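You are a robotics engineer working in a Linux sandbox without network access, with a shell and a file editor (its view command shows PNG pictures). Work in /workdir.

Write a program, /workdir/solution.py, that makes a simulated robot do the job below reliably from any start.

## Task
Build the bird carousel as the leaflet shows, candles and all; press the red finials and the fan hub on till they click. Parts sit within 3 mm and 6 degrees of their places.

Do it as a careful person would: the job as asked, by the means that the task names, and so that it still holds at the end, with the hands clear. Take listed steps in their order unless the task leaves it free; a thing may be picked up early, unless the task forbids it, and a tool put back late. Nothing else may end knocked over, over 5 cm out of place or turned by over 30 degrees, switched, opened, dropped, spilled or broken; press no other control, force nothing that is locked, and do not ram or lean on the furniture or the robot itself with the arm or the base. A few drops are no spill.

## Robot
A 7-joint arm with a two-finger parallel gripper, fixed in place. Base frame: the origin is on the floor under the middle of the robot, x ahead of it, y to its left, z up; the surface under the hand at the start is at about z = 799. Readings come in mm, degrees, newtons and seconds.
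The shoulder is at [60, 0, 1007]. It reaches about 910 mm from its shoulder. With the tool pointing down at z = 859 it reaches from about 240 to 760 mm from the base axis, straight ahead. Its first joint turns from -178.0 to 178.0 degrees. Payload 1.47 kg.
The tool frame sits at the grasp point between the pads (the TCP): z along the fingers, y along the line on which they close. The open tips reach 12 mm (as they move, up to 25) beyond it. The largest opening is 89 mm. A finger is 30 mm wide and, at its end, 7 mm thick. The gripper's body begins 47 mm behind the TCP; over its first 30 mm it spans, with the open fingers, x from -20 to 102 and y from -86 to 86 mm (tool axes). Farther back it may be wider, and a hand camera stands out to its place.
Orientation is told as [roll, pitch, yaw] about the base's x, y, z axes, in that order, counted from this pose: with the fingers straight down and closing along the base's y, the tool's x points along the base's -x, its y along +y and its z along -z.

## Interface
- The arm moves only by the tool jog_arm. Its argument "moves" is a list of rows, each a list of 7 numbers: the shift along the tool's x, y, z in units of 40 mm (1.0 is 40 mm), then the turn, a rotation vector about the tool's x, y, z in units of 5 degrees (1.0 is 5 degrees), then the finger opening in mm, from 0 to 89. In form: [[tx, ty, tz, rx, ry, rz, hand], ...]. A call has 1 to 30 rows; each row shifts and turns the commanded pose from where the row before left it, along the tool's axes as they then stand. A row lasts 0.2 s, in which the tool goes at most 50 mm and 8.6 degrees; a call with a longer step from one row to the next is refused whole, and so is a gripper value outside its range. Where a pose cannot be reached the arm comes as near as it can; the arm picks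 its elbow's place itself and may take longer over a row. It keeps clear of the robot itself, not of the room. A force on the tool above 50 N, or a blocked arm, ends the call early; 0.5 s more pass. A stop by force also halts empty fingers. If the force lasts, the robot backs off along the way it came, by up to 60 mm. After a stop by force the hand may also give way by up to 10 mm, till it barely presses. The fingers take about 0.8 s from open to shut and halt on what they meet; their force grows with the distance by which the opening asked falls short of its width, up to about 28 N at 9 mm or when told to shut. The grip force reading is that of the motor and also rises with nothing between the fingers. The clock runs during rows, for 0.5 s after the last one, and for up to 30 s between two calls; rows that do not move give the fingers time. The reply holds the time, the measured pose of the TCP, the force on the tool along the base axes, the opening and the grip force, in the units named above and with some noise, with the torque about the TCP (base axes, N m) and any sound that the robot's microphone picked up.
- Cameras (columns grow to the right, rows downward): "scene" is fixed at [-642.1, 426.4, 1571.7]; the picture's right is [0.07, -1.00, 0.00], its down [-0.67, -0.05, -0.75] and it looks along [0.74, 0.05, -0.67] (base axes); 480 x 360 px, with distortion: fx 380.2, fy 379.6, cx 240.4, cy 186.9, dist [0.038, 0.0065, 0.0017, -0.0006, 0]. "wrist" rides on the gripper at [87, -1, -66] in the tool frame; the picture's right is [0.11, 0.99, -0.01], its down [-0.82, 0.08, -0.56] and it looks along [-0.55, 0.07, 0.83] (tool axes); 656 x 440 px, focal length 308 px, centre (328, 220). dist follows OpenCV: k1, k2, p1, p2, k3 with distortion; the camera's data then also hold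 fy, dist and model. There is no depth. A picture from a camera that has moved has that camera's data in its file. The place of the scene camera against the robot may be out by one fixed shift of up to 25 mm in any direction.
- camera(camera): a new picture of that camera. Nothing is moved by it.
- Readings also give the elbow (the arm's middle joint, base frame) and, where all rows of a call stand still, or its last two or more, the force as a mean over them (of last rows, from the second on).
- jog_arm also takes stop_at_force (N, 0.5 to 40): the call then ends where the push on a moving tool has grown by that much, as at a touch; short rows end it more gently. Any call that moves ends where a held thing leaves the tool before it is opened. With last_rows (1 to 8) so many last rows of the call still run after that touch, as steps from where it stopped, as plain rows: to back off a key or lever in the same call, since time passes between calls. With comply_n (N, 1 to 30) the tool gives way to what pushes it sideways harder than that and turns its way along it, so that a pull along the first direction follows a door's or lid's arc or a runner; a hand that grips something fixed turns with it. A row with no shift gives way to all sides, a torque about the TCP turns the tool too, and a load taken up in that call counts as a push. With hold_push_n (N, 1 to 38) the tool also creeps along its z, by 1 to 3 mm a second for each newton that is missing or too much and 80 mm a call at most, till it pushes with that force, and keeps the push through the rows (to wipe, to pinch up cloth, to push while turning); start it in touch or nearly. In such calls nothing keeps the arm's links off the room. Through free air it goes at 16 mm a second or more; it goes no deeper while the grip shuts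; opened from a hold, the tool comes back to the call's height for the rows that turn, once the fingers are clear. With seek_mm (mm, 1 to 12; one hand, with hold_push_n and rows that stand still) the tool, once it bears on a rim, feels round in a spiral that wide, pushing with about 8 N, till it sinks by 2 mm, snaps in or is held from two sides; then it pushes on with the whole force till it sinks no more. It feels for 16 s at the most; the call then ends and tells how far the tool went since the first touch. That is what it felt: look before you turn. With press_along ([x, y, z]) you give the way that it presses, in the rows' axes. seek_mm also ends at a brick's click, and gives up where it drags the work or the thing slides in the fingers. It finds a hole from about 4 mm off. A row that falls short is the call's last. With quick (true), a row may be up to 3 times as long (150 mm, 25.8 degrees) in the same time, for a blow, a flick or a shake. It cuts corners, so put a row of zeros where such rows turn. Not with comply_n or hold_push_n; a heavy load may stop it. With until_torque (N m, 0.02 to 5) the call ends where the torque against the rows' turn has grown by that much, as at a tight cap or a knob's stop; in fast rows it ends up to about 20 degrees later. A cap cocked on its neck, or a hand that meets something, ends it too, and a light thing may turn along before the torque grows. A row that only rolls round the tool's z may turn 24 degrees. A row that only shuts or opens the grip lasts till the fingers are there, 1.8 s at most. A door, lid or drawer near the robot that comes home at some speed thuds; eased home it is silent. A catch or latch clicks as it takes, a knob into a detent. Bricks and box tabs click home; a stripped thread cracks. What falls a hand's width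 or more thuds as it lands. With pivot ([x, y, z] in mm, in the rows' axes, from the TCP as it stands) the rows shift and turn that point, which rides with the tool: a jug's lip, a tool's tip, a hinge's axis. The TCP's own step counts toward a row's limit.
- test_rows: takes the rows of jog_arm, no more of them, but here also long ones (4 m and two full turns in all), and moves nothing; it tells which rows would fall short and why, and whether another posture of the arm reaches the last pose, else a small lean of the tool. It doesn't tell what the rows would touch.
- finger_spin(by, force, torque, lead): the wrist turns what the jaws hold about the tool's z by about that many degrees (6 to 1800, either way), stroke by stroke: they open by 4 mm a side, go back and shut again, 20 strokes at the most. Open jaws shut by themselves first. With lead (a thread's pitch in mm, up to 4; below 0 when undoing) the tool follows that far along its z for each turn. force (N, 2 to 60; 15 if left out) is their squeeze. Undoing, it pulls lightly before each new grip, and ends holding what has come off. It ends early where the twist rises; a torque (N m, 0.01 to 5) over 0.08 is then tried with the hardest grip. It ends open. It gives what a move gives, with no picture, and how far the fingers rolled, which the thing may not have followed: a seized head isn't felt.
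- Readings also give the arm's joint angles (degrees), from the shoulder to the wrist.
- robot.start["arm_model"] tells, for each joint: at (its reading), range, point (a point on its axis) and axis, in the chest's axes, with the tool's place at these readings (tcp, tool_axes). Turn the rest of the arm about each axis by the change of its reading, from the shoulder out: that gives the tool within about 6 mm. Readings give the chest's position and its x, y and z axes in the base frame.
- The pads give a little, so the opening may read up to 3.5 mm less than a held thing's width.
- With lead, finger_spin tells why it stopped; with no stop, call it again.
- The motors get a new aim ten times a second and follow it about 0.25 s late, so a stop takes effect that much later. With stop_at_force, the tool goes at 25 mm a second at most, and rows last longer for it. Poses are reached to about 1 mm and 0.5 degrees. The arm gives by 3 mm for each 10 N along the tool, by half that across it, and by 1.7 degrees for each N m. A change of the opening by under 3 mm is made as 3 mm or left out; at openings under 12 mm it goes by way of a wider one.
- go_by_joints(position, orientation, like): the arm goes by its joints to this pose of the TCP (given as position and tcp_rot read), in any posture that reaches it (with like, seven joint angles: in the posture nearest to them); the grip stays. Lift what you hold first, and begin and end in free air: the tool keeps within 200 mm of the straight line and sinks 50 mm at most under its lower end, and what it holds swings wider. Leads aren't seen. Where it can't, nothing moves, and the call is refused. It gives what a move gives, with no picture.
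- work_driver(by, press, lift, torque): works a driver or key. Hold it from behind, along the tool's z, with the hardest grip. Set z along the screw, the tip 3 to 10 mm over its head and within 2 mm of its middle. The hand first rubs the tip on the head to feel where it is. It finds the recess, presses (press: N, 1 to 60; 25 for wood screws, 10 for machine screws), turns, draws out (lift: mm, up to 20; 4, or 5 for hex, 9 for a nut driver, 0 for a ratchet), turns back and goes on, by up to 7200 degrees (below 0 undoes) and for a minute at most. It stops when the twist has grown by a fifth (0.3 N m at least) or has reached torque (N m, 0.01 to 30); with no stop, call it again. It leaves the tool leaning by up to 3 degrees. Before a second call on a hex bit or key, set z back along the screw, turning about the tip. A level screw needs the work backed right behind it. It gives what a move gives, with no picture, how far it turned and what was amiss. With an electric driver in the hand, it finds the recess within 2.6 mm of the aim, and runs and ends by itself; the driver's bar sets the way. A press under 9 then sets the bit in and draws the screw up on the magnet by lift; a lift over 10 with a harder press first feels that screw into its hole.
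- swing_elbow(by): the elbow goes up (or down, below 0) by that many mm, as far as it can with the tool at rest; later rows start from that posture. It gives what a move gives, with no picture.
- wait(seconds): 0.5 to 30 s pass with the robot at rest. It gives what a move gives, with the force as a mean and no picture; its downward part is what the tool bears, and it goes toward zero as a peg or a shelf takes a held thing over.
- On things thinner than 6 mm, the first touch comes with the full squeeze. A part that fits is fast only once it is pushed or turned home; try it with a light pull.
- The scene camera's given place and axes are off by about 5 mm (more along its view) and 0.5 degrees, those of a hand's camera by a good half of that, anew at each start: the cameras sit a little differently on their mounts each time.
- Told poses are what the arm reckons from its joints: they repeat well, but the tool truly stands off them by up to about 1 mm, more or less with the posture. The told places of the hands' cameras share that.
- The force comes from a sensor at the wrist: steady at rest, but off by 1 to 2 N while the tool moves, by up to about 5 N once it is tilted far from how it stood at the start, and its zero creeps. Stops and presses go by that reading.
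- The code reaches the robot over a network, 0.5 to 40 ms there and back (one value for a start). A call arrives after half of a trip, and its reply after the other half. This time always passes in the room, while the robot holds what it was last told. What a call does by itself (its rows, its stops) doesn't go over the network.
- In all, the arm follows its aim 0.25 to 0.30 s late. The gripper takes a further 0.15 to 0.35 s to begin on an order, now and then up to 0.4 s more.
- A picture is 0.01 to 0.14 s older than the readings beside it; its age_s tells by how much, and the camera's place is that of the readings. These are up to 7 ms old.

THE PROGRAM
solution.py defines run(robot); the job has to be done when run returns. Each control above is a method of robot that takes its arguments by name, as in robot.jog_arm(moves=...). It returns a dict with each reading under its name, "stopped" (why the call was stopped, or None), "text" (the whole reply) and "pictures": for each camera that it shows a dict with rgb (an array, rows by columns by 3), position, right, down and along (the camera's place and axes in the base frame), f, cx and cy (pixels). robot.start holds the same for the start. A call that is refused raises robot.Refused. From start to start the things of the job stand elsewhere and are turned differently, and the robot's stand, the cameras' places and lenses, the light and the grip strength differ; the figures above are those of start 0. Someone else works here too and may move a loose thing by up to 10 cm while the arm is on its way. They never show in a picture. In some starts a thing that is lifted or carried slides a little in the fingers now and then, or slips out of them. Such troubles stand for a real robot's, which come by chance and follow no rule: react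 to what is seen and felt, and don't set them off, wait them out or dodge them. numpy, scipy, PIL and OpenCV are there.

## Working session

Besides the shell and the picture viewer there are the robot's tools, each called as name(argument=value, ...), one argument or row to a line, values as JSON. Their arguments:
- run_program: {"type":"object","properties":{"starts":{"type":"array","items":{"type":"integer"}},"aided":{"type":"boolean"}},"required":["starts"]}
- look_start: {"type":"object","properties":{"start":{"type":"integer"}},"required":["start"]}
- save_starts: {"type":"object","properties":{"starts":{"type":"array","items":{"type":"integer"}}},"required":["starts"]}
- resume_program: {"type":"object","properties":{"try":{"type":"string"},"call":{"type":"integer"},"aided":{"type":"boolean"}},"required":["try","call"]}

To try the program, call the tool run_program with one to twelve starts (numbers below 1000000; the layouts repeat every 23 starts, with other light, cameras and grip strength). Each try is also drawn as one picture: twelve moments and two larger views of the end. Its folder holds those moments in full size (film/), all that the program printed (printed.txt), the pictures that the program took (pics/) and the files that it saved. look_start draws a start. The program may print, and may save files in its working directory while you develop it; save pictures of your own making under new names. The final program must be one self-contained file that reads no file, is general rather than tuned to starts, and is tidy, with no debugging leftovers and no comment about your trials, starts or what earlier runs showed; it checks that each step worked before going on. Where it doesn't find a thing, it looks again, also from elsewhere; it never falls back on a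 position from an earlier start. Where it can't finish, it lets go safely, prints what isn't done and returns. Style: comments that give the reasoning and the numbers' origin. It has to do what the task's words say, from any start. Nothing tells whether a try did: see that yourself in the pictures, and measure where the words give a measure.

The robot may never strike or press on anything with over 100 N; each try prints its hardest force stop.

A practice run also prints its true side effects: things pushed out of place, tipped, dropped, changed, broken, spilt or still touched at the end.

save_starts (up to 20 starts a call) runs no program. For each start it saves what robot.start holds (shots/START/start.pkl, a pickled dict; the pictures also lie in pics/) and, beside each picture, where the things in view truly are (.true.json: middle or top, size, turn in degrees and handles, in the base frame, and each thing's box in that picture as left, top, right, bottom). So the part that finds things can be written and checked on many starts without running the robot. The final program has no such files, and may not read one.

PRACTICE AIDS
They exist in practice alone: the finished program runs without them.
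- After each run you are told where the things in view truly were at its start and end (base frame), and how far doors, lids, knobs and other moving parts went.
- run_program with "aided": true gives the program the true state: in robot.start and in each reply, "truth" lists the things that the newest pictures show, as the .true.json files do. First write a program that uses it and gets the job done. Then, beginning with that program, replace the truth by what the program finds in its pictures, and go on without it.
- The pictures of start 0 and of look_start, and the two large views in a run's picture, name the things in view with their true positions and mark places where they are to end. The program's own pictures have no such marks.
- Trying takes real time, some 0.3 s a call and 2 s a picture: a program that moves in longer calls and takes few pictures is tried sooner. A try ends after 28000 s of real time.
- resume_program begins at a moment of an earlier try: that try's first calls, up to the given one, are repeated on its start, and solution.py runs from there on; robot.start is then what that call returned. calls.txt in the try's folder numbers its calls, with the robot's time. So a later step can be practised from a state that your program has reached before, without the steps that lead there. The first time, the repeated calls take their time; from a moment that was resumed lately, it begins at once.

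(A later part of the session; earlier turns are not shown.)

run_program(
  starts=[0],
  aided=true,
)

```text
start 0: the program ran to its end; ended at 47 s after 53 calls; force stops 0; side effects: none; picture: runs/008_start0/film.png
truly, at the start (base frame, mm): carousel turntable middle [662.0, 262.0, 869.0], turned 67.0 degrees; little blue bird middle [595.0, 49.0, 817.0], turned 48.0 degrees; little blue bird middle [497.0, -47.0, 817.0], turned -32.0 degrees; turned pillar middle [495.0, 187.0, 863.0], turned -178.0 degrees; turned pillar middle [525.0, 154.0, 863.0], turned -35.0 degrees; bridge bar middle [371.0, 41.0, 804.0], turned -43.0 degrees; fan vane middle [22.0, 454.0, 819.0], turned 138.0 degrees; fan vane middle [67.0, 504.0, 819.0], turned 138.0 degrees; fan vane middle [112.0, 554.0, 819.0], turned 138.0 degrees; fan vane middle [77.0, 362.0, 814.0], turned 0.0 degrees; fan vane middle [146.0, 434.0, 819.0], turned -42.0 degrees; fan vane middle [223.0, 432.0, 805.0], turned 61.0 degrees; little red candle middle [462.0, 158.0, 830.0], turned -119.0 degrees; little red candle middle [492.0, 124.0, 830.0], turned 21.0 degrees; little red candle middle [521.0, 91.0, 830.0], turned 58.0 degrees; little red candle middle [555.0, 120.0, 830.0], turned 87.0 degrees
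truly, at the end (base frame, mm): carousel turntable middle [662.0, 262.0, 869.0], turned 67.0 degrees; little blue bird middle [595.0, 49.0, 817.0], turned 48.0 degrees; little blue bird middle [497.0, -47.0, 817.0], turned -32.0 degrees; turned pillar middle [495.0, 187.0, 863.0], turned -178.0 degrees; turned pillar middle [525.0, 154.0, 863.0], turned -35.0 degrees; bridge bar middle [371.0, 41.0, 804.0], turned -43.0 degrees; fan vane middle [22.0, 454.0, 819.0], turned 138.0 degrees; fan vane middle [67.0, 504.0, 819.0], turned 138.0 degrees; fan vane middle [112.0, 554.0, 819.0], turned 138.0 degrees; fan vane middle [77.0, 362.0, 814.0], turned 0.0 degrees; fan vane middle [146.0, 434.0, 819.0], turned -42.0 degrees; fan vane middle [223.0, 432.0, 805.0], turned 61.0 degrees; little red candle middle [462.0, 158.0, 830.0], turned -119.0 degrees; little red candle middle [492.0, 124.0, 830.0], turned 21.0 degrees; little red candle middle [521.0, 91.0, 830.0], turned 58.0 degrees; little red candle middle [555.0, 120.0, 830.0], turned 87.0 degrees
27.677911043167114
```

```bash
cd /workdir; cat runs/008_start0/log.txt | sed 's/  */ /g; s/, / /g'
```

```text
gj [0. 0. 0.] [-0.4 0. -0.1] [-0.14 -0.01 -0.1 ] [42.8 2.5 9.9 111.9 -0.6 65.7 3.1] 3.4
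+x [0.3 0. 0. ] [-0.5 -0.2 0. ] [-0.06 -0.08 -0.1 ] [42.8 2.5 9.9 111.9 -0.6 65.7 3.0] 4.2
+x [0.6 0. 0. ] [ 0.5 -0.1 -0.1] [-0.06 -0.08 -0.1 ] [42.8 2.6 9.9 111.7 -0.6 65.7 3.0] 4.9
+x [0.9 0. 0. ] [ 0.1 0. -0.1] [-0.06 -0.08 -0.1 ] [42.8 2.6 9.9 111.7 -0.6 65.7 3.0] 5.7
+x [1.2 0. 0. ] [-0.2 0. -0.1] [-0.06 -0.08 -0.1 ] [42.8 2.6 9.9 111.7 -0.6 65.7 3.0] 6.4
+x [1.5 0. 0. ] [-0.5 0. -0.1] [-0.06 -0.08 -0.1 ] [42.8 2.6 9.9 111.7 -0.6 65.7 3.0] 7.2
+x [1.8 0. 0. ] [0.1 0. 0. ] [-0.06 -0.08 -0.1 ] [42.7 2.8 9.8 111.6 -0.6 65.8 2.9] 8.0
+x [2.1 0. 0. ] [-0.3 0.1 0. ] [-0.06 -0.08 -0.1 ] [42.7 2.7 9.9 111.6 -0.6 65.7 2.9] 8.7
+x [2.4 0. 0. ] [-0.6 0.1 0. ] [-0.06 -0.08 -0.1 ] [42.7 2.7 9.9 111.6 -0.6 65.7 2.9] 9.5
+x [2.7 0. 0. ] [ 0.2 -0.1 0. ] [-0.14 -0.01 -0.1 ] [42.7 2.9 9.8 111.4 -0.6 65.8 2.8] 10.3
+x [3. 0. 0.] [-0.1 0. 0.1] [-0.06 -0.08 -0.1 ] [42.7 2.9 9.8 111.4 -0.6 65.8 2.8] 11.0
-x [2.7 0. 0. ] [ 0.2 -0.1 0.1] [-0.06 -0.08 -0.1 ] [42.7 2.9 9.8 111.4 -0.6 65.8 2.8] 11.8
-x [2.4 0. 0. ] [ 0.5 -0.1 0.1] [-0.06 -0.08 -0.1 ] [42.7 2.9 9.8 111.4 -0.6 65.8 2.8] 12.6
-x [2.1 0. 0. ] [-0.2 0.1 0.1] [-0.06 -0.08 -0.1 ] [42.7 2.7 9.9 111.6 -0.6 65.7 2.9] 13.3
-x [1.8 0. 0. ] [0.2 0.1 0. ] [-0.06 -0.08 -0.1 ] [42.7 2.7 9.9 111.6 -0.6 65.7 2.9] 14.1
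-x [1.5 0. 0. ] [0.5 0.1 0. ] [-0.06 -0.08 -0.1 ] [42.7 2.7 9.9 111.6 -0.6 65.7 2.9] 14.8
-x [1.2 0. 0. ] [-0.6 0. 0. ] [-0.06 -0.08 -0.1 ] [42.8 2.6 9.9 111.7 -0.6 65.7 3.0] 15.6
-x [0.9 0. 0. ] [-0.1 -0.1 -0.1] [-0.06 -0.08 -0.1 ] [42.8 2.6 9.9 111.7 -0.6 65.7 3.0] 16.4
-x [0.6 0. 0. ] [ 0.2 -0.1 -0.1] [-0.06 -0.08 -0.1 ] [42.8 2.6 9.9 111.7 -0.6 65.7 3.0] 17.1
-x [0.3 0. 0. ] [ 0.5 -0.1 -0.1] [-0.06 -0.08 -0.1 ] [42.8 2.6 9.9 111.7 -0.6 65.7 3.0] 17.9
-x [0. 0. 0.] [-0.1 -0.1 0.1] [-0.06 -0.08 -0.1 ] [42.8 2.5 10.0 111.9 -0.6 65.7 3.0] 18.6
out+back [10 0 0] [0. 0. 0.] [ 0.2 -0.3 0.6] [-0.06 -0.08 -0.1 ] [42.7 2.5 10.0 111.8 -0.6 65.7 3.0] 19.6
out+back [-10 0 0] [0. 0. 0.] [0.1 0.1 0.1] [-0.06 -0.08 -0.1 ] [42.6 2.6 10.1 111.8 -0.6 65.7 3.0] 20.6
out+back [0 10 0] [0. 0. 0.] [ 0.2 -0.1 0. ] [-0.06 -0.08 -0.1 ] [42.5 2.5 10.2 111.9 -0.6 65.7 3.0] 21.5
out+back [0 0 10] [0. 0. 0.] [ 0.1 0. -0.1] [-0.14 -0.01 -0.1 ] [42.5 2.6 10.3 111.8 -0.6 65.7 3.0] 22.5
out+back [0 0 10] [0. 0. 0.] [0.1 0. 0.3] [-0.06 -0.08 -0.1 ] [42.4 2.5 10.4 111.8 -0.6 65.8 3.0] 23.5
out+back [5 5 5] [0. 0. 0.] [ 0. -0.2 0.1] [-0.06 -0.08 -0.1 ] [42.4 2.4 10.4 112.0 -0.6 65.6 3.0] 24.4
out+back [5 -5 5] [0. 0. 0.] [-0.4 -0.1 -0.6] [-0.14 -0.01 -0.1 ] [42.3 2.5 10.4 111.9 -0.6 65.6 3.1] 25.4
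out+back [2 -2 2] [0. 0. 0.] [-0.5 0. -0.3] [-0.06 -0.08 -0.1 ] [42.3 2.5 10.5 111.9 -0.6 65.7 3.1] 26.4
out+back [-2 2 2] [0. 0. 0.] [-0.3 0.1 -0.1] [-0.14 -0.01 -0.1 ] [42.3 2.6 10.5 111.8 -0.6 65.7 3.1] 27.3
+x saf [0.3 0. 0. ] [-0.4 0.2 0.2] [-0.06 -0.08 -0.1 ] [42.3 2.5 10.5 111.8 -0.6 65.7 3.1] 28.1
+x saf [0.6 0. 0. ] [0.3 0.2 0.2] [-0.06 -0.08 -0.1 ] [42.2 2.7 10.5 111.7 -0.6 65.8 3.0] 28.8
+x saf [0.9 0. 0. ] [-0.1 0.3 0.2] [-0.06 -0.08 -0.1 ] [42.2 2.7 10.5 111.7 -0.6 65.8 3.0] 29.6
+x saf [1.2 0. 0. ] [-0.4 0.3 0.2] [-0.06 -0.08 -0.1 ] [42.2 2.7 10.5 111.7 -0.6 65.8 3.0] 30.4
+x saf [1.5 0. 0. ] [-0.7 0.3 0.2] [-0.06 -0.08 -0.1 ] [42.2 2.7 10.5 111.7 -0.6 65.8 3.0] 31.1
+x saf [1.8 0. 0. ] [0.2 0.2 0.2] [-0.06 -0.08 -0.1 ] [42.2 2.8 10.4 111.5 -0.6 65.8 2.9] 31.9
-x comply [1.5 0. 0. ] [0.4 0.3 0.2] [-0.06 -0.08 -0.1 ] [42.2 2.8 10.4 111.5 -0.6 65.8 2.9] 32.6
-x comply [1.2 0. 0. ] [-0.6 0.3 0.3] [-0.06 -0.08 -0.1 ] [42.2 2.7 10.5 111.7 -0.6 65.8 3.0] 33.4
-x comply [0.9 0. 0. ] [-0.2 0.3 0.2] [-0.06 -0.08 -0.1 ] [42.2 2.7 10.5 111.7 -0.6 65.8 3.0] 34.2
-x comply [0.6 0. 0. ] [0.1 0.3 0.2] [-0.06 -0.08 -0.1 ] [42.2 2.7 10.5 111.7 -0.6 65.8 3.0] 34.9
-x comply [0.3 0. 0. ] [0.4 0.3 0.2] [-0.06 -0.08 -0.1 ] [42.2 2.7 10.5 111.7 -0.6 65.8 3.0] 35.7
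-x comply [0. 0. 0.] [-0.5 0.3 0.2] [-0.06 -0.08 -0.1 ] [42.3 2.5 10.5 111.8 -0.6 65.7 3.1] 36.5
-z [ 0. 0. -1.] [-0.4 0.1 0.2] [-0.14 -0.01 -0.1 ] [42.3 2.6 10.5 111.9 -0.6 65.6 3.1] 37.2
-z [ 0. 0. -2.] [-0.3 0.2 -0.2] [-0.14 -0.01 -0.1 ] [42.3 2.6 10.5 112.1 -0.6 65.4 3.1] 38.0
-z [ 0. 0. -3.] [-0.3 0. -0.3] [-0.06 -0.08 -0.1 ] [42.3 2.6 10.5 112.2 -0.6 65.2 3.1] 38.7
-z [ 0. 0. -4.] [-0.6 0.2 -0.1] [-0.06 -0.08 -0.1 ] [42.3 2.7 10.5 112.4 -0.6 65.0 3.1] 39.5
-z [ 0. 0. -5.] [-0.5 0.1 -0.3] [-0.06 -0.08 -0.1 ] [42.3 2.7 10.6 112.5 -0.6 64.9 3.1] 40.3
-z [ 0. 0. -6.] [-0.3 0.2 -0.4] [-0.06 -0.08 -0.1 ] [42.3 2.8 10.6 112.6 -0.6 64.7 3.1] 41.0
-z saf [ 0. 0. -10.] [-0.6 0.1 0.3] [-0.14 -0.01 -0.1 ] [42.3 2.9 10.6 113.0 -0.7 64.2 3.2] 42.0
-z saf [ 0. 0. -14.] [-0.2 0.3 0. ] [-0.14 -0.01 -0.1 ] [42.2 3.1 10.6 113.5 -0.7 63.5 3.2] 43.0
-z saf [ 0. 0. -18.] [-0.4 0.4 -0.1] [-0.14 -0.01 -0.1 ] [42.2 3.4 10.6 113.9 -0.8 62.8 3.3] 43.9
-z saf [ 0. 0. -22.] [-0.6 0.2 -0.1] [-0.14 -0.01 -0.1 ] [42.2 3.6 10.6 114.4 -0.8 62.3 3.3] 44.9
still [ 0. 0. -22.] [-0.5 0.3 0.3] [-0.06 -0.08 -0.1 ] [42.2 3.5 10.6 114.3 -0.8 62.2 3.3] 47.4
```

```bash
cd /workdir
mkdir -p src; cat > src/a_geom.py <<'E'
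import itertools

import cv2
import numpy as np
from scipy import ndimage
from scipy.spatial import ConvexHull, cKDTree
from scipy.spatial.transform import Rotation

X, Y, Z = np.eye(3)


# ---------------------------------------------------------------------------------------------
# Poses (4 x 4 matrices; millimetres and degrees)
# ---------------------------------------------------------------------------------------------

def norm(v):
    return np.linalg.norm(v, axis=-1)


def unit(v):
    v = np.asarray(v, float)
    return v / np.maximum(norm(v), 1e-12)[..., None]


def pose(rotation=np.eye(3), position=(0, 0, 0)):
    T = np.eye(4)
    T[:3, :3], T[:3, 3] = rotation, position
    return T


def shift(v):
    return pose(position=v)


def spin(vector):
    """The pose that turns by a rotation vector in radians."""
    return pose(cv2.Rodrigues(np.array(vector, float))[0])


def turn(axis, degrees):
    return spin(unit(axis) * np.radians(degrees))


def about(point, T):
    """The motion T, made about `point` instead of the origin."""
    return shift(point) @ T @ shift(-np.asarray(point))


def inv(T):
    return pose(T[:3, :3].T, -T[:3, :3].T @ T[:3, 3])


def apply(T, points):
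    return np.asarray(points) @ T[:3, :3].T + T[:3, 3]


def rotvec(T):
    return Rotation.from_matrix(T[:3, :3]).as_rotvec()


def angle(a, b):
    return np.degrees(np.arccos(np.clip(np.sum(unit(a) * unit(b), -1), -1, 1)))


def heading(degrees):
    return np.array([np.cos(np.radians(degrees)), np.sin(np.radians(degrees)), 0.0])


def bearing(v):
    return np.degrees(np.arctan2(v[1], v[0]))


def wrap(degrees, period=360):
    return (degrees + period / 2) % period - period / 2


def frame(z, x, position=(0, 0, 0)):
    """The pose with its z along `z` and its x as near to `x` as can be."""
    z = unit(z)
    y = unit(np.cross(z, x))
    return pose(np.column_stack([np.cross(y, z), y, z]), position)


def swing(a, b):
    """The least turn that takes direction a to direction b."""
    return turn(np.cross(a, b), angle(a, b))


def apart(A, B):
    """Distance and angle between two poses."""
    return norm(A[:3, 3] - B[:3, 3]), np.degrees(norm(rotvec(inv(A) @ B)))


def between(A, B, t):
    T = A @ spin(rotvec(inv(A) @ B) * t)
    T[:3, 3] = A[:3, 3] + t * (B[:3, 3] - A[:3, 3])
    return T


# ---------------------------------------------------------------------------------------------
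# Shapes
# ---------------------------------------------------------------------------------------------

def loft(rings):
    """Corners and triangles of the closed solid through rings that run anticlockwise."""
    rings = np.asarray(rings, float)
    count, n = rings.shape[:2]
    i, j = np.arange(n), (np.arange(n) + 1) % n
    last = (count - 1) * n
    faces = [np.c_[np.full(n, count * n), j, i], np.c_[np.full(n, count * n + 1), last + i, last + j]]
    for k in range(0, last, n):
        faces += [np.c_[k + i, k + j, k + n + j], np.c_[k + i, k + n + j, k + n + i]]
    return np.vstack([*rings, rings[0].mean(0), rings[-1].mean(0)]), np.vstack(faces)


def lathe(profile, at=(0, 0, 0), sides=20):
    """A turned solid from its (radius, height) pairs, bottom first."""
    circle = np.array([heading(360 * k / sides) for k in range(sides)])
    circle /= 1 - (np.pi / sides) ** 2 / 3      # the polygon's mean radius is then the circle's
    return loft([circle * r + Z * z + at for r, z in profile])


def prism(outline, low, high, T=np.eye(4)):
    return loft([apply(T, [(x, y, z) for x, y in outline]) for z in (low, high)])


def block(low, high, T=np.eye(4)):
    (x0, y0, z0), (x1, y1, z1) = low, high
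    return prism([(x0, y0), (x1, y0), (x1, y1), (x0, y1)], z0, z1, T)


class Shape:
    """A triangle mesh that can tell which of its edges a camera sees."""

    def __init__(self, solids, scale=1.0):
        starts = np.cumsum([0] + [len(corners) for corners, _ in solids])
        self.corners = np.vstack([corners for corners, _ in solids]) * scale
        self.faces = np.vstack([faces + k for (_, faces), k in zip(solids, starts)])
        a, b, c = self.corners[self.faces.T]
        cross = np.cross(b - a, c - a)
        self.normals, self.areas = unit(cross), norm(cross) / 2
        self.offsets = np.sum(self.normals * a, 1)
        # The solids are closed, so after sorting each edge comes twice in a row, once per face.
        edges = np.sort(self.faces[:, [0, 1, 1, 2, 2, 0]].reshape(-1, 2), 1)
        order = np.lexsort(edges.T)
        self.edges, self.sides = edges[order[::2]], order.reshape(-1, 2) // 3
        self.sharp = angle(*self.normals[self.sides.T]) > 55
        self.low, self.high = self.corners.min(0), self.corners.max(0)
        self.middle = (self.low + self.high) / 2
        self.radius = norm(self.corners - self.middle).max()

    def skin(self, spacing):
        """Points spread evenly over the surface, and their normals."""
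        total = np.cumsum(self.areas)
        face = np.searchsorted(total, np.arange(spacing ** 2 / 2, total[-1], spacing ** 2))
        weights = np.random.default_rng(0).dirichlet((1, 1, 1), len(face))
        return np.einsum('nk,nkj->nj', weights, self.corners[self.faces[face]]), self.normals[face]

    def hides(self, eye, points, slack=0.7):
        """Which points lie behind the shape as seen from `eye` (all in the shape's frame)."""
        hidden = np.zeros(len(points), bool)
        rays = unit(points - eye)
        near = np.flatnonzero(norm(np.cross(self.middle - eye, rays)) < self.radius)
        if len(near):
            height = self.normals @ eye - self.offsets
            front = np.flatnonzero(height > 0)
            a, b, c = self.corners[self.faces[front].T] - eye
            r = rays[near]
            i, j = np.nonzero((r @ np.cross(a, b).T <= 0) & (r @ np.cross(b, c).T <= 0)
                              & (r @ np.cross(c, a).T <= 0))
            i, j = near[i], front[j]
            depth = height[j] / np.maximum(-np.sum(rays[i] * self.normals[j], 1), 1e-9)
            hidden[i[depth < norm(points[i] - eye) - slack]] = True
        return hidden

    def outline(self, eye, spacing, creases=True):
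        """Points on the edges seen from `eye`: (edge, share along it, point, outward, on the rim)."""
        front = (self.normals @ eye > self.offsets)[self.sides]
        rim = front[:, 0] != front[:, 1]
        seen = np.flatnonzero(rim | (self.sharp & front[:, 0] & creases))
        a, b = self.corners[self.edges[seen].T]
        across = np.cross(b - a, unit(a - eye))
        length = norm(across)
        total = np.cumsum(length)
        marks = np.arange(spacing / 2, total[-1] if len(seen) else 0, spacing)
        k = np.searchsorted(total, marks)
        share = 1 - (total[k] - marks) / length[k]
        points = a[k] + share[:, None] * (b - a)[k]
        outward = unit(across[k])
        outward[np.sum(outward * self.normals[self.sides[seen[k]]].sum(1), 1) < 0] *= -1
        # A hair outside the edge, so that its own faces do not count as hiding it.
        keep = ~self.hides(eye, points + 0.05 * outward)
        return seen[k][keep], share[keep], points[keep], outward[keep], rim[seen[k]][keep]
E
cat > dev/measure.py <<'E'
# parametric multi-view fit: shape params + poses + hand-eye
import sys,json,pickle
exec(open('/workdir/src/a_geom.py').read())
R0=np.diag([-1.,1,-1])
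def toolpose(r): return pose(Rotation.from_euler('xyz',r['tcp_rot'],degrees=True).as_matrix()@R0,r['position'])
class V:
    def __init__(s,p,rgb=None):
        s.rgb=p['rgb'] if rgb is None else rgb
        s.C=pose(Rotation.from_matrix(np.column_stack([p['right'],p['down'],p['along']])).as_matrix(),p['position']); s.f=p['f']; s.c=np.array([p['cx'],p['cy']])-0.5
        s.im=cv2.GaussianBlur(cv2.cvtColor(s.rgb.astype(np.float32)/255,cv2.COLOR_RGB2Lab),(0,0),0.6)
        g=cv2.GaussianBlur(s.im,(0,0),1.5); m=((np.hypot(g[...,1],g[...,2])<9)&(g[...,0]<45)).astype(np.uint8); m[:240]=0
        m=cv2.morphologyEx(m,cv2.MORPH_OPEN,np.ones((9,9))); n,l=cv2.connectedComponents(m); m=np.isin(l,[k for k in np.unique(l[-1]) if k])
        s.mask=cv2.dilate(m.astype(np.uint8),np.ones((13,13)))>0
def load(f): return V(json.load(open(f+'.json')),cv2.imread(f+'.png')[...,::-1].copy())
def proj(v,Pc,df=0): return Pc[:,:2]/Pc[:,2:]*v.f*(1+df)+v.c
def d6(x): return shift(x[:3])@spin(np.radians(x[3:6]))
def search(v,uv,n,L,sig):
    k=np.arange(-L-1,L+1.01,0.5); m=(uv[:,None]+k[None,:,None]*n[:,None]).astype(np.float32)
    t=np.c_[-n[:,1],n[:,0]][:,None].astype(np.float32)
    pr=sum(cv2.remap(v.im,m+t*o,None,cv2.INTER_CUBIC,borderMode=cv2.BORDER_REPLICATE) for o in(-1,0,1))/3
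    g=norm(pr[:,2:]-pr[:,:-2]); k=k[1:-1]
    pk=(g[:,1:-1]>=g[:,2:])&(g[:,1:-1]>=g[:,:-2])
    j=np.argmax(pk*np.minimum(g[:,1:-1],8)*np.exp(-k[1:-1]**2/2/sig**2),1)+1; i=np.arange(len(j))
    a,b,c=g[i,j-1],g[i,j],g[i,j+1]
    return k[j]+0.25*(a-c)/np.minimum(a-2*b+c,-1e-6),b*pk[i,j-1]
def fit(build,x0,prior,items,sigs=(6,4,3,2,1.5,1,1,1),spacing=2.5):
    """build(x)->solids ; items: list of (view, fn(x)->(T_cam_obj, df))"""
    x=np.array(x0,float); prior=np.array(prior,float); free=np.flatnonzero(prior>0)
    for sig in sigs:
        S=Shape(build(x)); Cs=[np.vstack([c for c,_ in build(x+1e-3*np.eye(len(x))[j])]) for j in free]
        Js=[];rs=[];ws=[];info=[]
        for v,fn in items:
            T,df=fn(x); eye=inv(T)[:3,3]
            e,t,P,o,rim=S.outline(eye,spacing*norm(eye-S.middle)/v.f)
            uv=proj(v,apply(T,P),df); n=unit(proj(v,apply(T,P+unit(np.cross(o,P-eye))*0.01),df)-uv); n=np.c_[-n[:,1],n[:,0]]
            ok=(uv[:,0]>3)&(uv[:,0]<652)&(uv[:,1]>3)&(uv[:,1]<436); ok[ok]&=~v.mask[uv[ok,1].astype(int),uv[ok,0].astype(int)]
            e,t,P,uv,n,rim=e[ok],t[ok],P[ok],uv[ok],n[ok],rim[ok]
            if len(e)<3: info.append((v,uv,uv[:,0],uv[:,0])); continue
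            r,g=search(v,uv,n,int(2*sig+1),sig); w=np.clip((g-0.7)/4,0,1)/(1+(r/sig*2)**2)*np.where(rim,1,.5)
            J=[]
            for j,C in zip(free,Cs):
                T2,df2=fn(x+1e-3*np.eye(len(x))[j]); a,b=C[S.edges[e].T]
                J.append(np.sum((proj(v,apply(T2,a+t[:,None]*(b-a)),df2)-uv)*n,1)*1e3)
            Js.append(np.array(J).T); rs.append(r); ws.append(w); info.append((v,uv,r,w))
        J=np.vstack(Js); r=np.concatenate(rs); w=np.concatenate(ws)/sig**2
        H=J.T@(J*w[:,None])+np.diag(1/prior[free]**2)
        x[free]+=np.linalg.solve(H,J.T@(w*r)-(x-x0)[free]/prior[free]**2)
    print('rms',[round(float(np.sqrt(np.sum(w*r*r)/w.sum())),2) for v,uv,r,w in info if len(r)>2])
    return x,info
def show(info,out,size=450,cols=4):
    ims=[]
    for v,uv,r,w in info:
        if len(uv)<3: continue
        c=(uv.min(0)+uv.max(0))/2; h=np.ptp(uv,axis=0).max()/2+10; k=size/2/h
        M=np.array([[k,0,size/2-k*c[0]],[0,k,size/2-k*c[1]]]); M=-M; M[:,2]+=size
        im=cv2.warpAffine(v.rgb[...,::-1].copy(),M,(size,size),flags=cv2.INTER_CUBIC)
        for p,ww in zip(uv@M[:,:2].T+M[:,2],w): cv2.circle(im,tuple(int(round(a*16)) for a in p),20,(0,255,0) if ww>.15 else (255,0,255),-1,cv2.LINE_AA,4)
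        ims.append(im)
    while len(ims)%cols: ims.append(ims[0]*0)
    cv2.imwrite(out,np.vstack([np.hstack(ims[i:i+cols]) for i in range(0,len(ims),cols)]))
np.set_printoptions(suppress=True,precision=2,linewidth=160)
E
cat > dev/m_base.py <<'E'
exec(open('/workdir/dev/measure.py').read())
names='R ch H hs rc cin cout cdish ctop pin pout ptop bin bout btop dish'.split()
p0=[85,3,14,11,66,7,9,13,26,4,8,26,3,7,28,1]
def build(x):
    R,ch,H,hs,rc,cin,cout,cdish,ctop,pin,pout,ptop,bin_,bout,btop,dish=x[:16]
    so=[lathe([(R,0),(R,hs),(R-ch,H)],sides=64),lathe([(bout,H),(bout,btop),(bin_,btop),(bin_,H+1)])]
    so+=[lathe([(cdish,H),(cdish,H+dish),(cout,H+dish),(cout,ctop),(cin,ctop),(cin,H+1)],heading(45+90*k)*rc) for k in range(4)]
    so+=[lathe([(pout,H),(pout,ptop),(pin,ptop),(pin,H+1)],X*k*64) for k in(-1,1)]
    return [(c*x[16],f) for c,f in so]
for st,B,yaw,s in((0,[258,273,799],-17,.93),(2,[331,405,800],-2,.966)):
    L=[l for l in pickle.load(open(f'runs/007_start{st}/cal.pkl','rb')) if l['tag']=='cal']
    vs=[V(l['pic']) for l in L]
    x0=np.r_[p0,s,*B,yaw,np.zeros(7),np.zeros(3*len(vs))]
    def mk(v,i): return lambda x:(inv(shift(x[28+3*i:31+3*i])@v.C@d6(x[21:27]))@shift(x[17:20])@turn(Z,x[20]),x[27]/100)
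    items=[(v,mk(v,i)) for i,v in enumerate(vs)]
    pr=np.r_[np.zeros(16),0,10,10,3,5,3,3,3,.3,.3,.3,0,np.zeros(3*len(vs))]
    x,info=fit(build,x0,pr,items,(10,8,6,5,4,3,2))
    pr[:16]=1; pr[16]=.02; pr[2]=0
    x,info=fit(build,x,pr,items,(3,2,1.5,1,1))
    print(dict(zip(names,x.round(2).tolist())),'s %.4f'%x[16],x[17:21],'he',x[21:28])
    pr[27]=1; pr[28:]=.3
    x,info=fit(build,x,pr,items,(1,1,1))
    print('s %.4f'%x[16],x[17:21],'he',x[21:28]); print(x[28:].reshape(-1,3).T)
    if st==0: show(info[:2]+info[-2:],'tmp/m.png',800,2)
E
time python3 dev/m_base.py
```

```text
rms [1.23, 1.23, 1.32, 1.28, 1.11, 1.0, 1.08, 1.09, 1.27, 0.97, 1.34]
rms [0.61, 0.57, 0.7, 0.6, 0.56, 0.66, 0.57, 0.62, 0.67, 0.58, 0.59]
{'R': 84.47, 'ch': 1.1, 'H': 14.0, 'hs': 12.09, 'rc': 66.37, 'cin': 7.29, 'cout': 8.75, 'cdish': 12.84, 'ctop': 24.41, 'pin': 4.3, 'pout': 7.67, 'ptop': 25.1, 'bin': 2.44, 'bout': 6.89, 'btop': 29.47, 'dish': 0.07} s 0.9349 [256.35 276.57 801.54 -17.55] he [-0.21 -0.88 -2.15  0.71  0.29  0.16  0.  ]
rms [0.58, 0.56, 0.5, 0.59, 0.39, 0.62, 0.51, 0.58, 0.6, 0.46, 0.44]
s 0.9642 [256.29 276.79 800.84 -17.47] he [ 0.07 -1.32 -2.5   0.63  0.23  0.04 -3.03]
[[-0.02 -0.05  0.14  0.13  0.12 -0.2  -0.08 -0.17  0.15 -0.03  0.02]
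 [ 0.33 -0.01 -0.05  0.1   0.01 -0.23  0.18  0.04 -0.02 -0.22 -0.13]
 [-0.01 -0.12 -0.18 -0.11  0.11  0.17  0.21 -0.04  0.03  0.03 -0.09]]
rms [1.12, 1.12, 1.21, 1.19, 1.4, 1.09, 1.26, 1.23, 1.26, 1.1, 1.02]
rms [0.62, 0.62, 0.72, 0.65, 0.72, 0.66, 0.67, 0.61, 0.74, 0.65, 0.6]
{'R': 83.19, 'ch': 3.0, 'H': 14.0, 'hs': 12.29, 'rc': 65.02, 'cin': 7.07, 'cout': 8.78, 'cdish': 12.26, 'ctop': 26.34, 'pin': 4.15, 'pout': 8.19, 'ptop': 25.78, 'bin': 3.05, 'bout': 7.43, 'btop': 25.72, 'dish': 1.42} s 0.9765 [334.26 407.15 804.14  -0.94] he [-0.81  1.44 -1.17 -0.26 -0.09 -0.55  0.  ]
rms [0.45, 0.53, 0.58, 0.52, 0.63, 0.59, 0.49, 0.48, 0.48, 0.61, 0.49]
s 0.9892 [334.62 407.17 803.78  -0.75] he [-1.66  2.24 -1.38 -0.09  0.1  -0.42 -0.37]
[[ 0.11 -0.03 -0.01  0.11  0.07 -0.3   0.13  0.08 -0.2   0.05 -0.01]
 [-0.2   0.15  0.01  0.1  -0.04 -0.02  0.11 -0.01  0.09 -0.09 -0.12]
 [-0.04  0.03 -0.03  0.08 -0.44 -0.    0.03  0.08  0.2  -0.13  0.23]]
real	0m8.688s
user	0m15.481s
sys	0m0.226s
```

View /workdir/tmp/m.png

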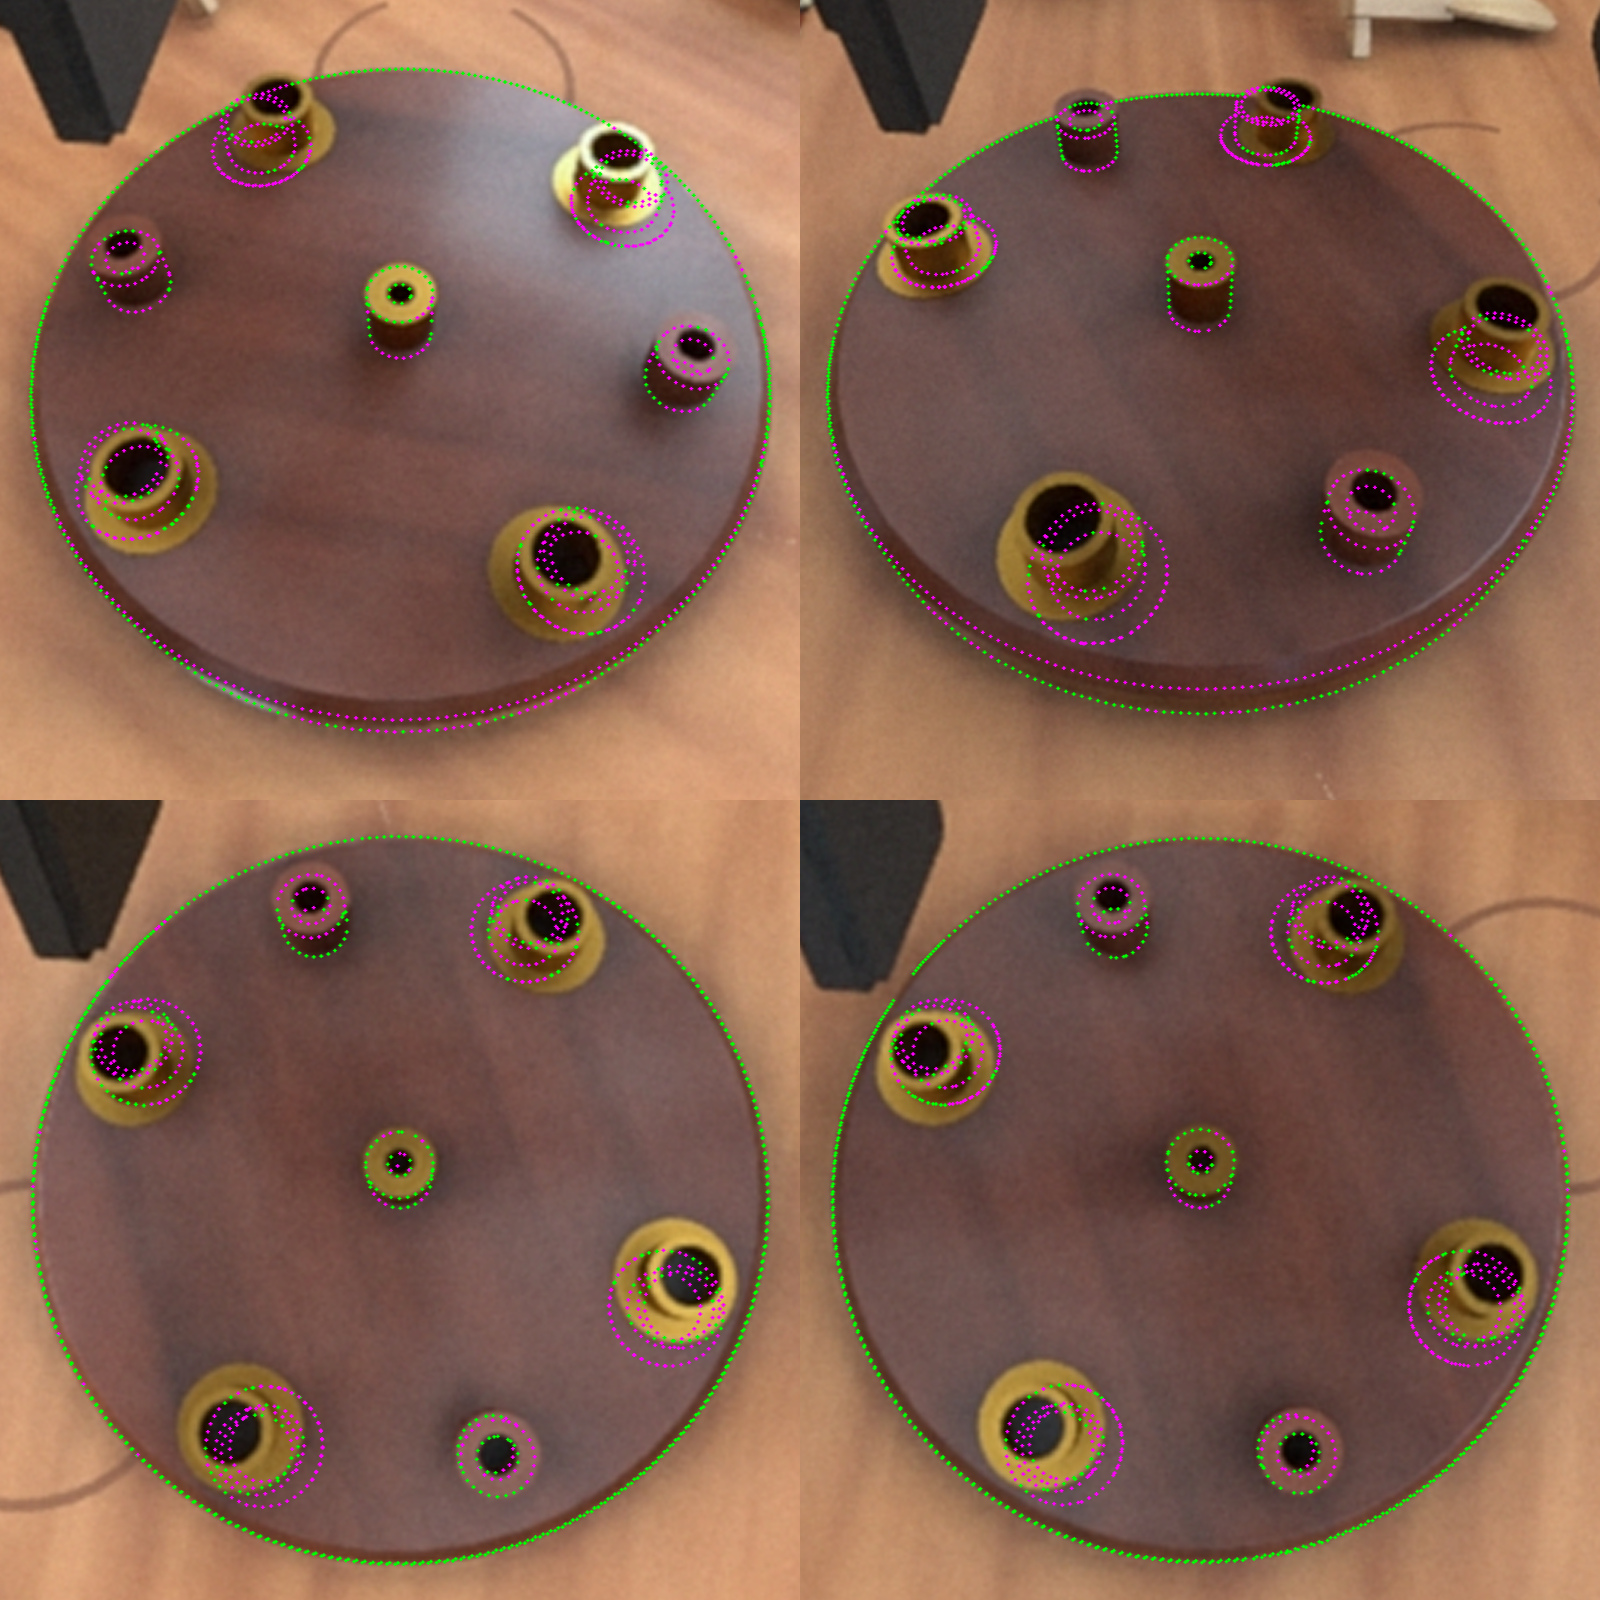

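```bash
cd /workdir; cat > dev/m_base.py <<'E'
exec(open('/workdir/dev/measure.py').read())
names='R ch H hs rc cin cout cdish ctop pin pout ptop bin bout btop ang'.split()
p0=[84,3,17,13,66,7,9,14,31,4.3,9,31,3,7.5,32,50]
def build(x):
    R,ch,H,hs,rc,cin,cout,cdish,ctop,pin,pout,ptop,bin_,bout,btop,ang=x[:16]; dish=1
    so=[lathe([(R-2,0),(R,2.5),(R,hs),(R-ch,H)],sides=64),lathe([(bout,H),(bout,btop),(bin_,btop),(bin_,H+1)])]
    so+=[lathe([(cdish,H),(cdish,H+dish),(cout,H+dish),(cout,ctop),(cin,ctop),(cin,H+1)],heading(k)*rc) for k in (ang,-ang,180+ang,180-ang)]
    so+=[lathe([(pout,H),(pout,ptop),(pin,ptop),(pin,H+1)],X*k*64) for k in(-1,1)]
    return [(c*x[16],f) for c,f in so]
for st,B,yaw,s,he in((0,[256.3,276.6,799],-17.5,.93,[0,-1,-2,.5,.2,0]),(2,[333,407,801],-2,.966,[0]*6)):
    L=[l for l in pickle.load(open(f'runs/007_start{st}/cal.pkl','rb')) if l['tag']=='cal']
    vs=[V(l['pic']) for l in L]
    x0=np.r_[p0,s,*B,yaw,he,0,np.zeros(3*len(vs))]
    def mk(v,i): return lambda x:(inv(shift(x[28+3*i:31+3*i])@v.C@d6(x[21:27]))@shift(x[17:20])@turn(Z,x[20]),x[27]/100)
    items=[(v,mk(v,i)) for i,v in enumerate(vs)]
    pr=np.r_[np.zeros(16),0,10,10,3,5,3,3,3,.3,.3,.3,0,np.zeros(3*len(vs))]
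    x,info=fit(build,x0,pr,items,(6,5,4,3,2))
    pr[:16]=1; pr[16]=.02
    x,info=fit(build,x,pr,items,(3,2,2,1.5,1.5,1,1,1))
    print(dict(zip(names,x.round(2).tolist())),'s %.4f'%x[16],x[17:21],'he',x[21:28])
    pr[28:]=.3
    x,info=fit(build,x,pr,items,(1,1,1))
    print('s %.4f'%x[16],x[17:21],'he',x[21:28]); print(x[28:].reshape(-1,3).T)
    pr[27]=1
    x,info=fit(build,x,pr,items,(1,1,1))
    print('s %.4f'%x[16],x[17:21],'he',x[21:28])
    if st==0: show(info[1:2]+info[-1:],'tmp/m.png',700,2)
E
time python3 dev/m_base.py
```

```text
rms [0.76, 0.88, 0.86, 0.87, 0.68, 0.7, 0.78, 0.89, 0.76, 0.71, 0.76]
rms [0.33, 0.35, 0.33, 0.28, 0.27, 0.31, 0.26, 0.31, 0.31, 0.27, 0.28]
{'R': 85.57, 'ch': 4.13, 'H': 17.85, 'hs': 12.49, 'rc': 65.99, 'cin': 6.28, 'cout': 8.82, 'cdish': 13.49, 'ctop': 30.69, 'pin': 3.87, 'pout': 8.45, 'ptop': 30.59, 'bin': 2.64, 'bout': 7.5, 'btop': 30.69, 'ang': 49.99} s 0.9303 [256.36 276.77 799.64 -17.54] he [ 0.49 -3.75 -2.09  0.1   0.13 -0.02  0.  ]
rms [0.29, 0.29, 0.25, 0.27, 0.21, 0.28, 0.25, 0.3, 0.29, 0.23, 0.23]
s 0.9314 [256.37 276.77 799.79 -17.63] he [ 0.7  -3.82 -2.3   0.08  0.07  0.06  0.  ]
[[-0.06 -0.1   0.    0.02  0.03  0.16 -0.04 -0.1   0.06 -0.03  0.06]
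 [ 0.12  0.11  0.09  0.06 -0.17  0.12  0.03 -0.02 -0.05 -0.1  -0.19]
 [ 0.06  0.13 -0.35  0.    0.01 -0.16  0.01  0.18  0.14  0.06 -0.09]]
rms [0.29, 0.28, 0.25, 0.27, 0.21, 0.28, 0.24, 0.29, 0.29, 0.24, 0.23]
s 0.9372 [256.36 276.79 799.84 -17.65] he [ 0.75 -3.75 -2.49  0.1   0.06  0.08 -0.61]
rms [0.97, 1.1, 1.14, 1.21, 1.15, 0.98, 1.06, 1.09, 0.96, 0.97, 0.93]
rms [0.37, 0.31, 0.31, 0.28, 0.3, 0.28, 0.25, 0.3, 0.34, 0.29, 0.26]
{'R': 81.89, 'ch': 3.0, 'H': 16.77, 'hs': 16.39, 'rc': 66.02, 'cin': 6.64, 'cout': 8.8, 'cdish': 13.41, 'ctop': 29.63, 'pin': 4.16, 'pout': 8.48, 'ptop': 29.6, 'bin': 3.1, 'bout': 7.48, 'btop': 29.65, 'ang': 50.0} s 0.9708 [334.78 407.23 801.25  -1.04] he [-1.01  3.15  1.29  0.07 -0.16  0.08  0.  ]
rms [0.23, 0.26, 0.3, 0.25, 0.29, 0.26, 0.24, 0.26, 0.24, 0.24, 0.24]
s 0.9689 [334.78 407.22 801.8   -1.1 ] he [-0.99  3.08  1.56  0.04 -0.17  0.14  0.  ]
[[ 0.03 -0.01 -0.05  0.13 -0.03  0.02  0.02  0.08 -0.08 -0.07 -0.05]
 [-0.21  0.11 -0.04  0.02  0.04  0.08  0.02 -0.08  0.18 -0.16  0.02]
 [-0.29  0.04  0.03  0.2  -0.05  0.06  0.07  0.16 -0.15  0.   -0.07]]
rms [0.23, 0.26, 0.29, 0.24, 0.28, 0.27, 0.24, 0.25, 0.25, 0.24, 0.25]
s 0.9703 [334.78 407.22 802.31  -1.16] he [-0.87  3.08  1.62  0.03 -0.21  0.19 -0.24]
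real	0m10.261s
user	0m19.526s
sys	0m0.182s
```

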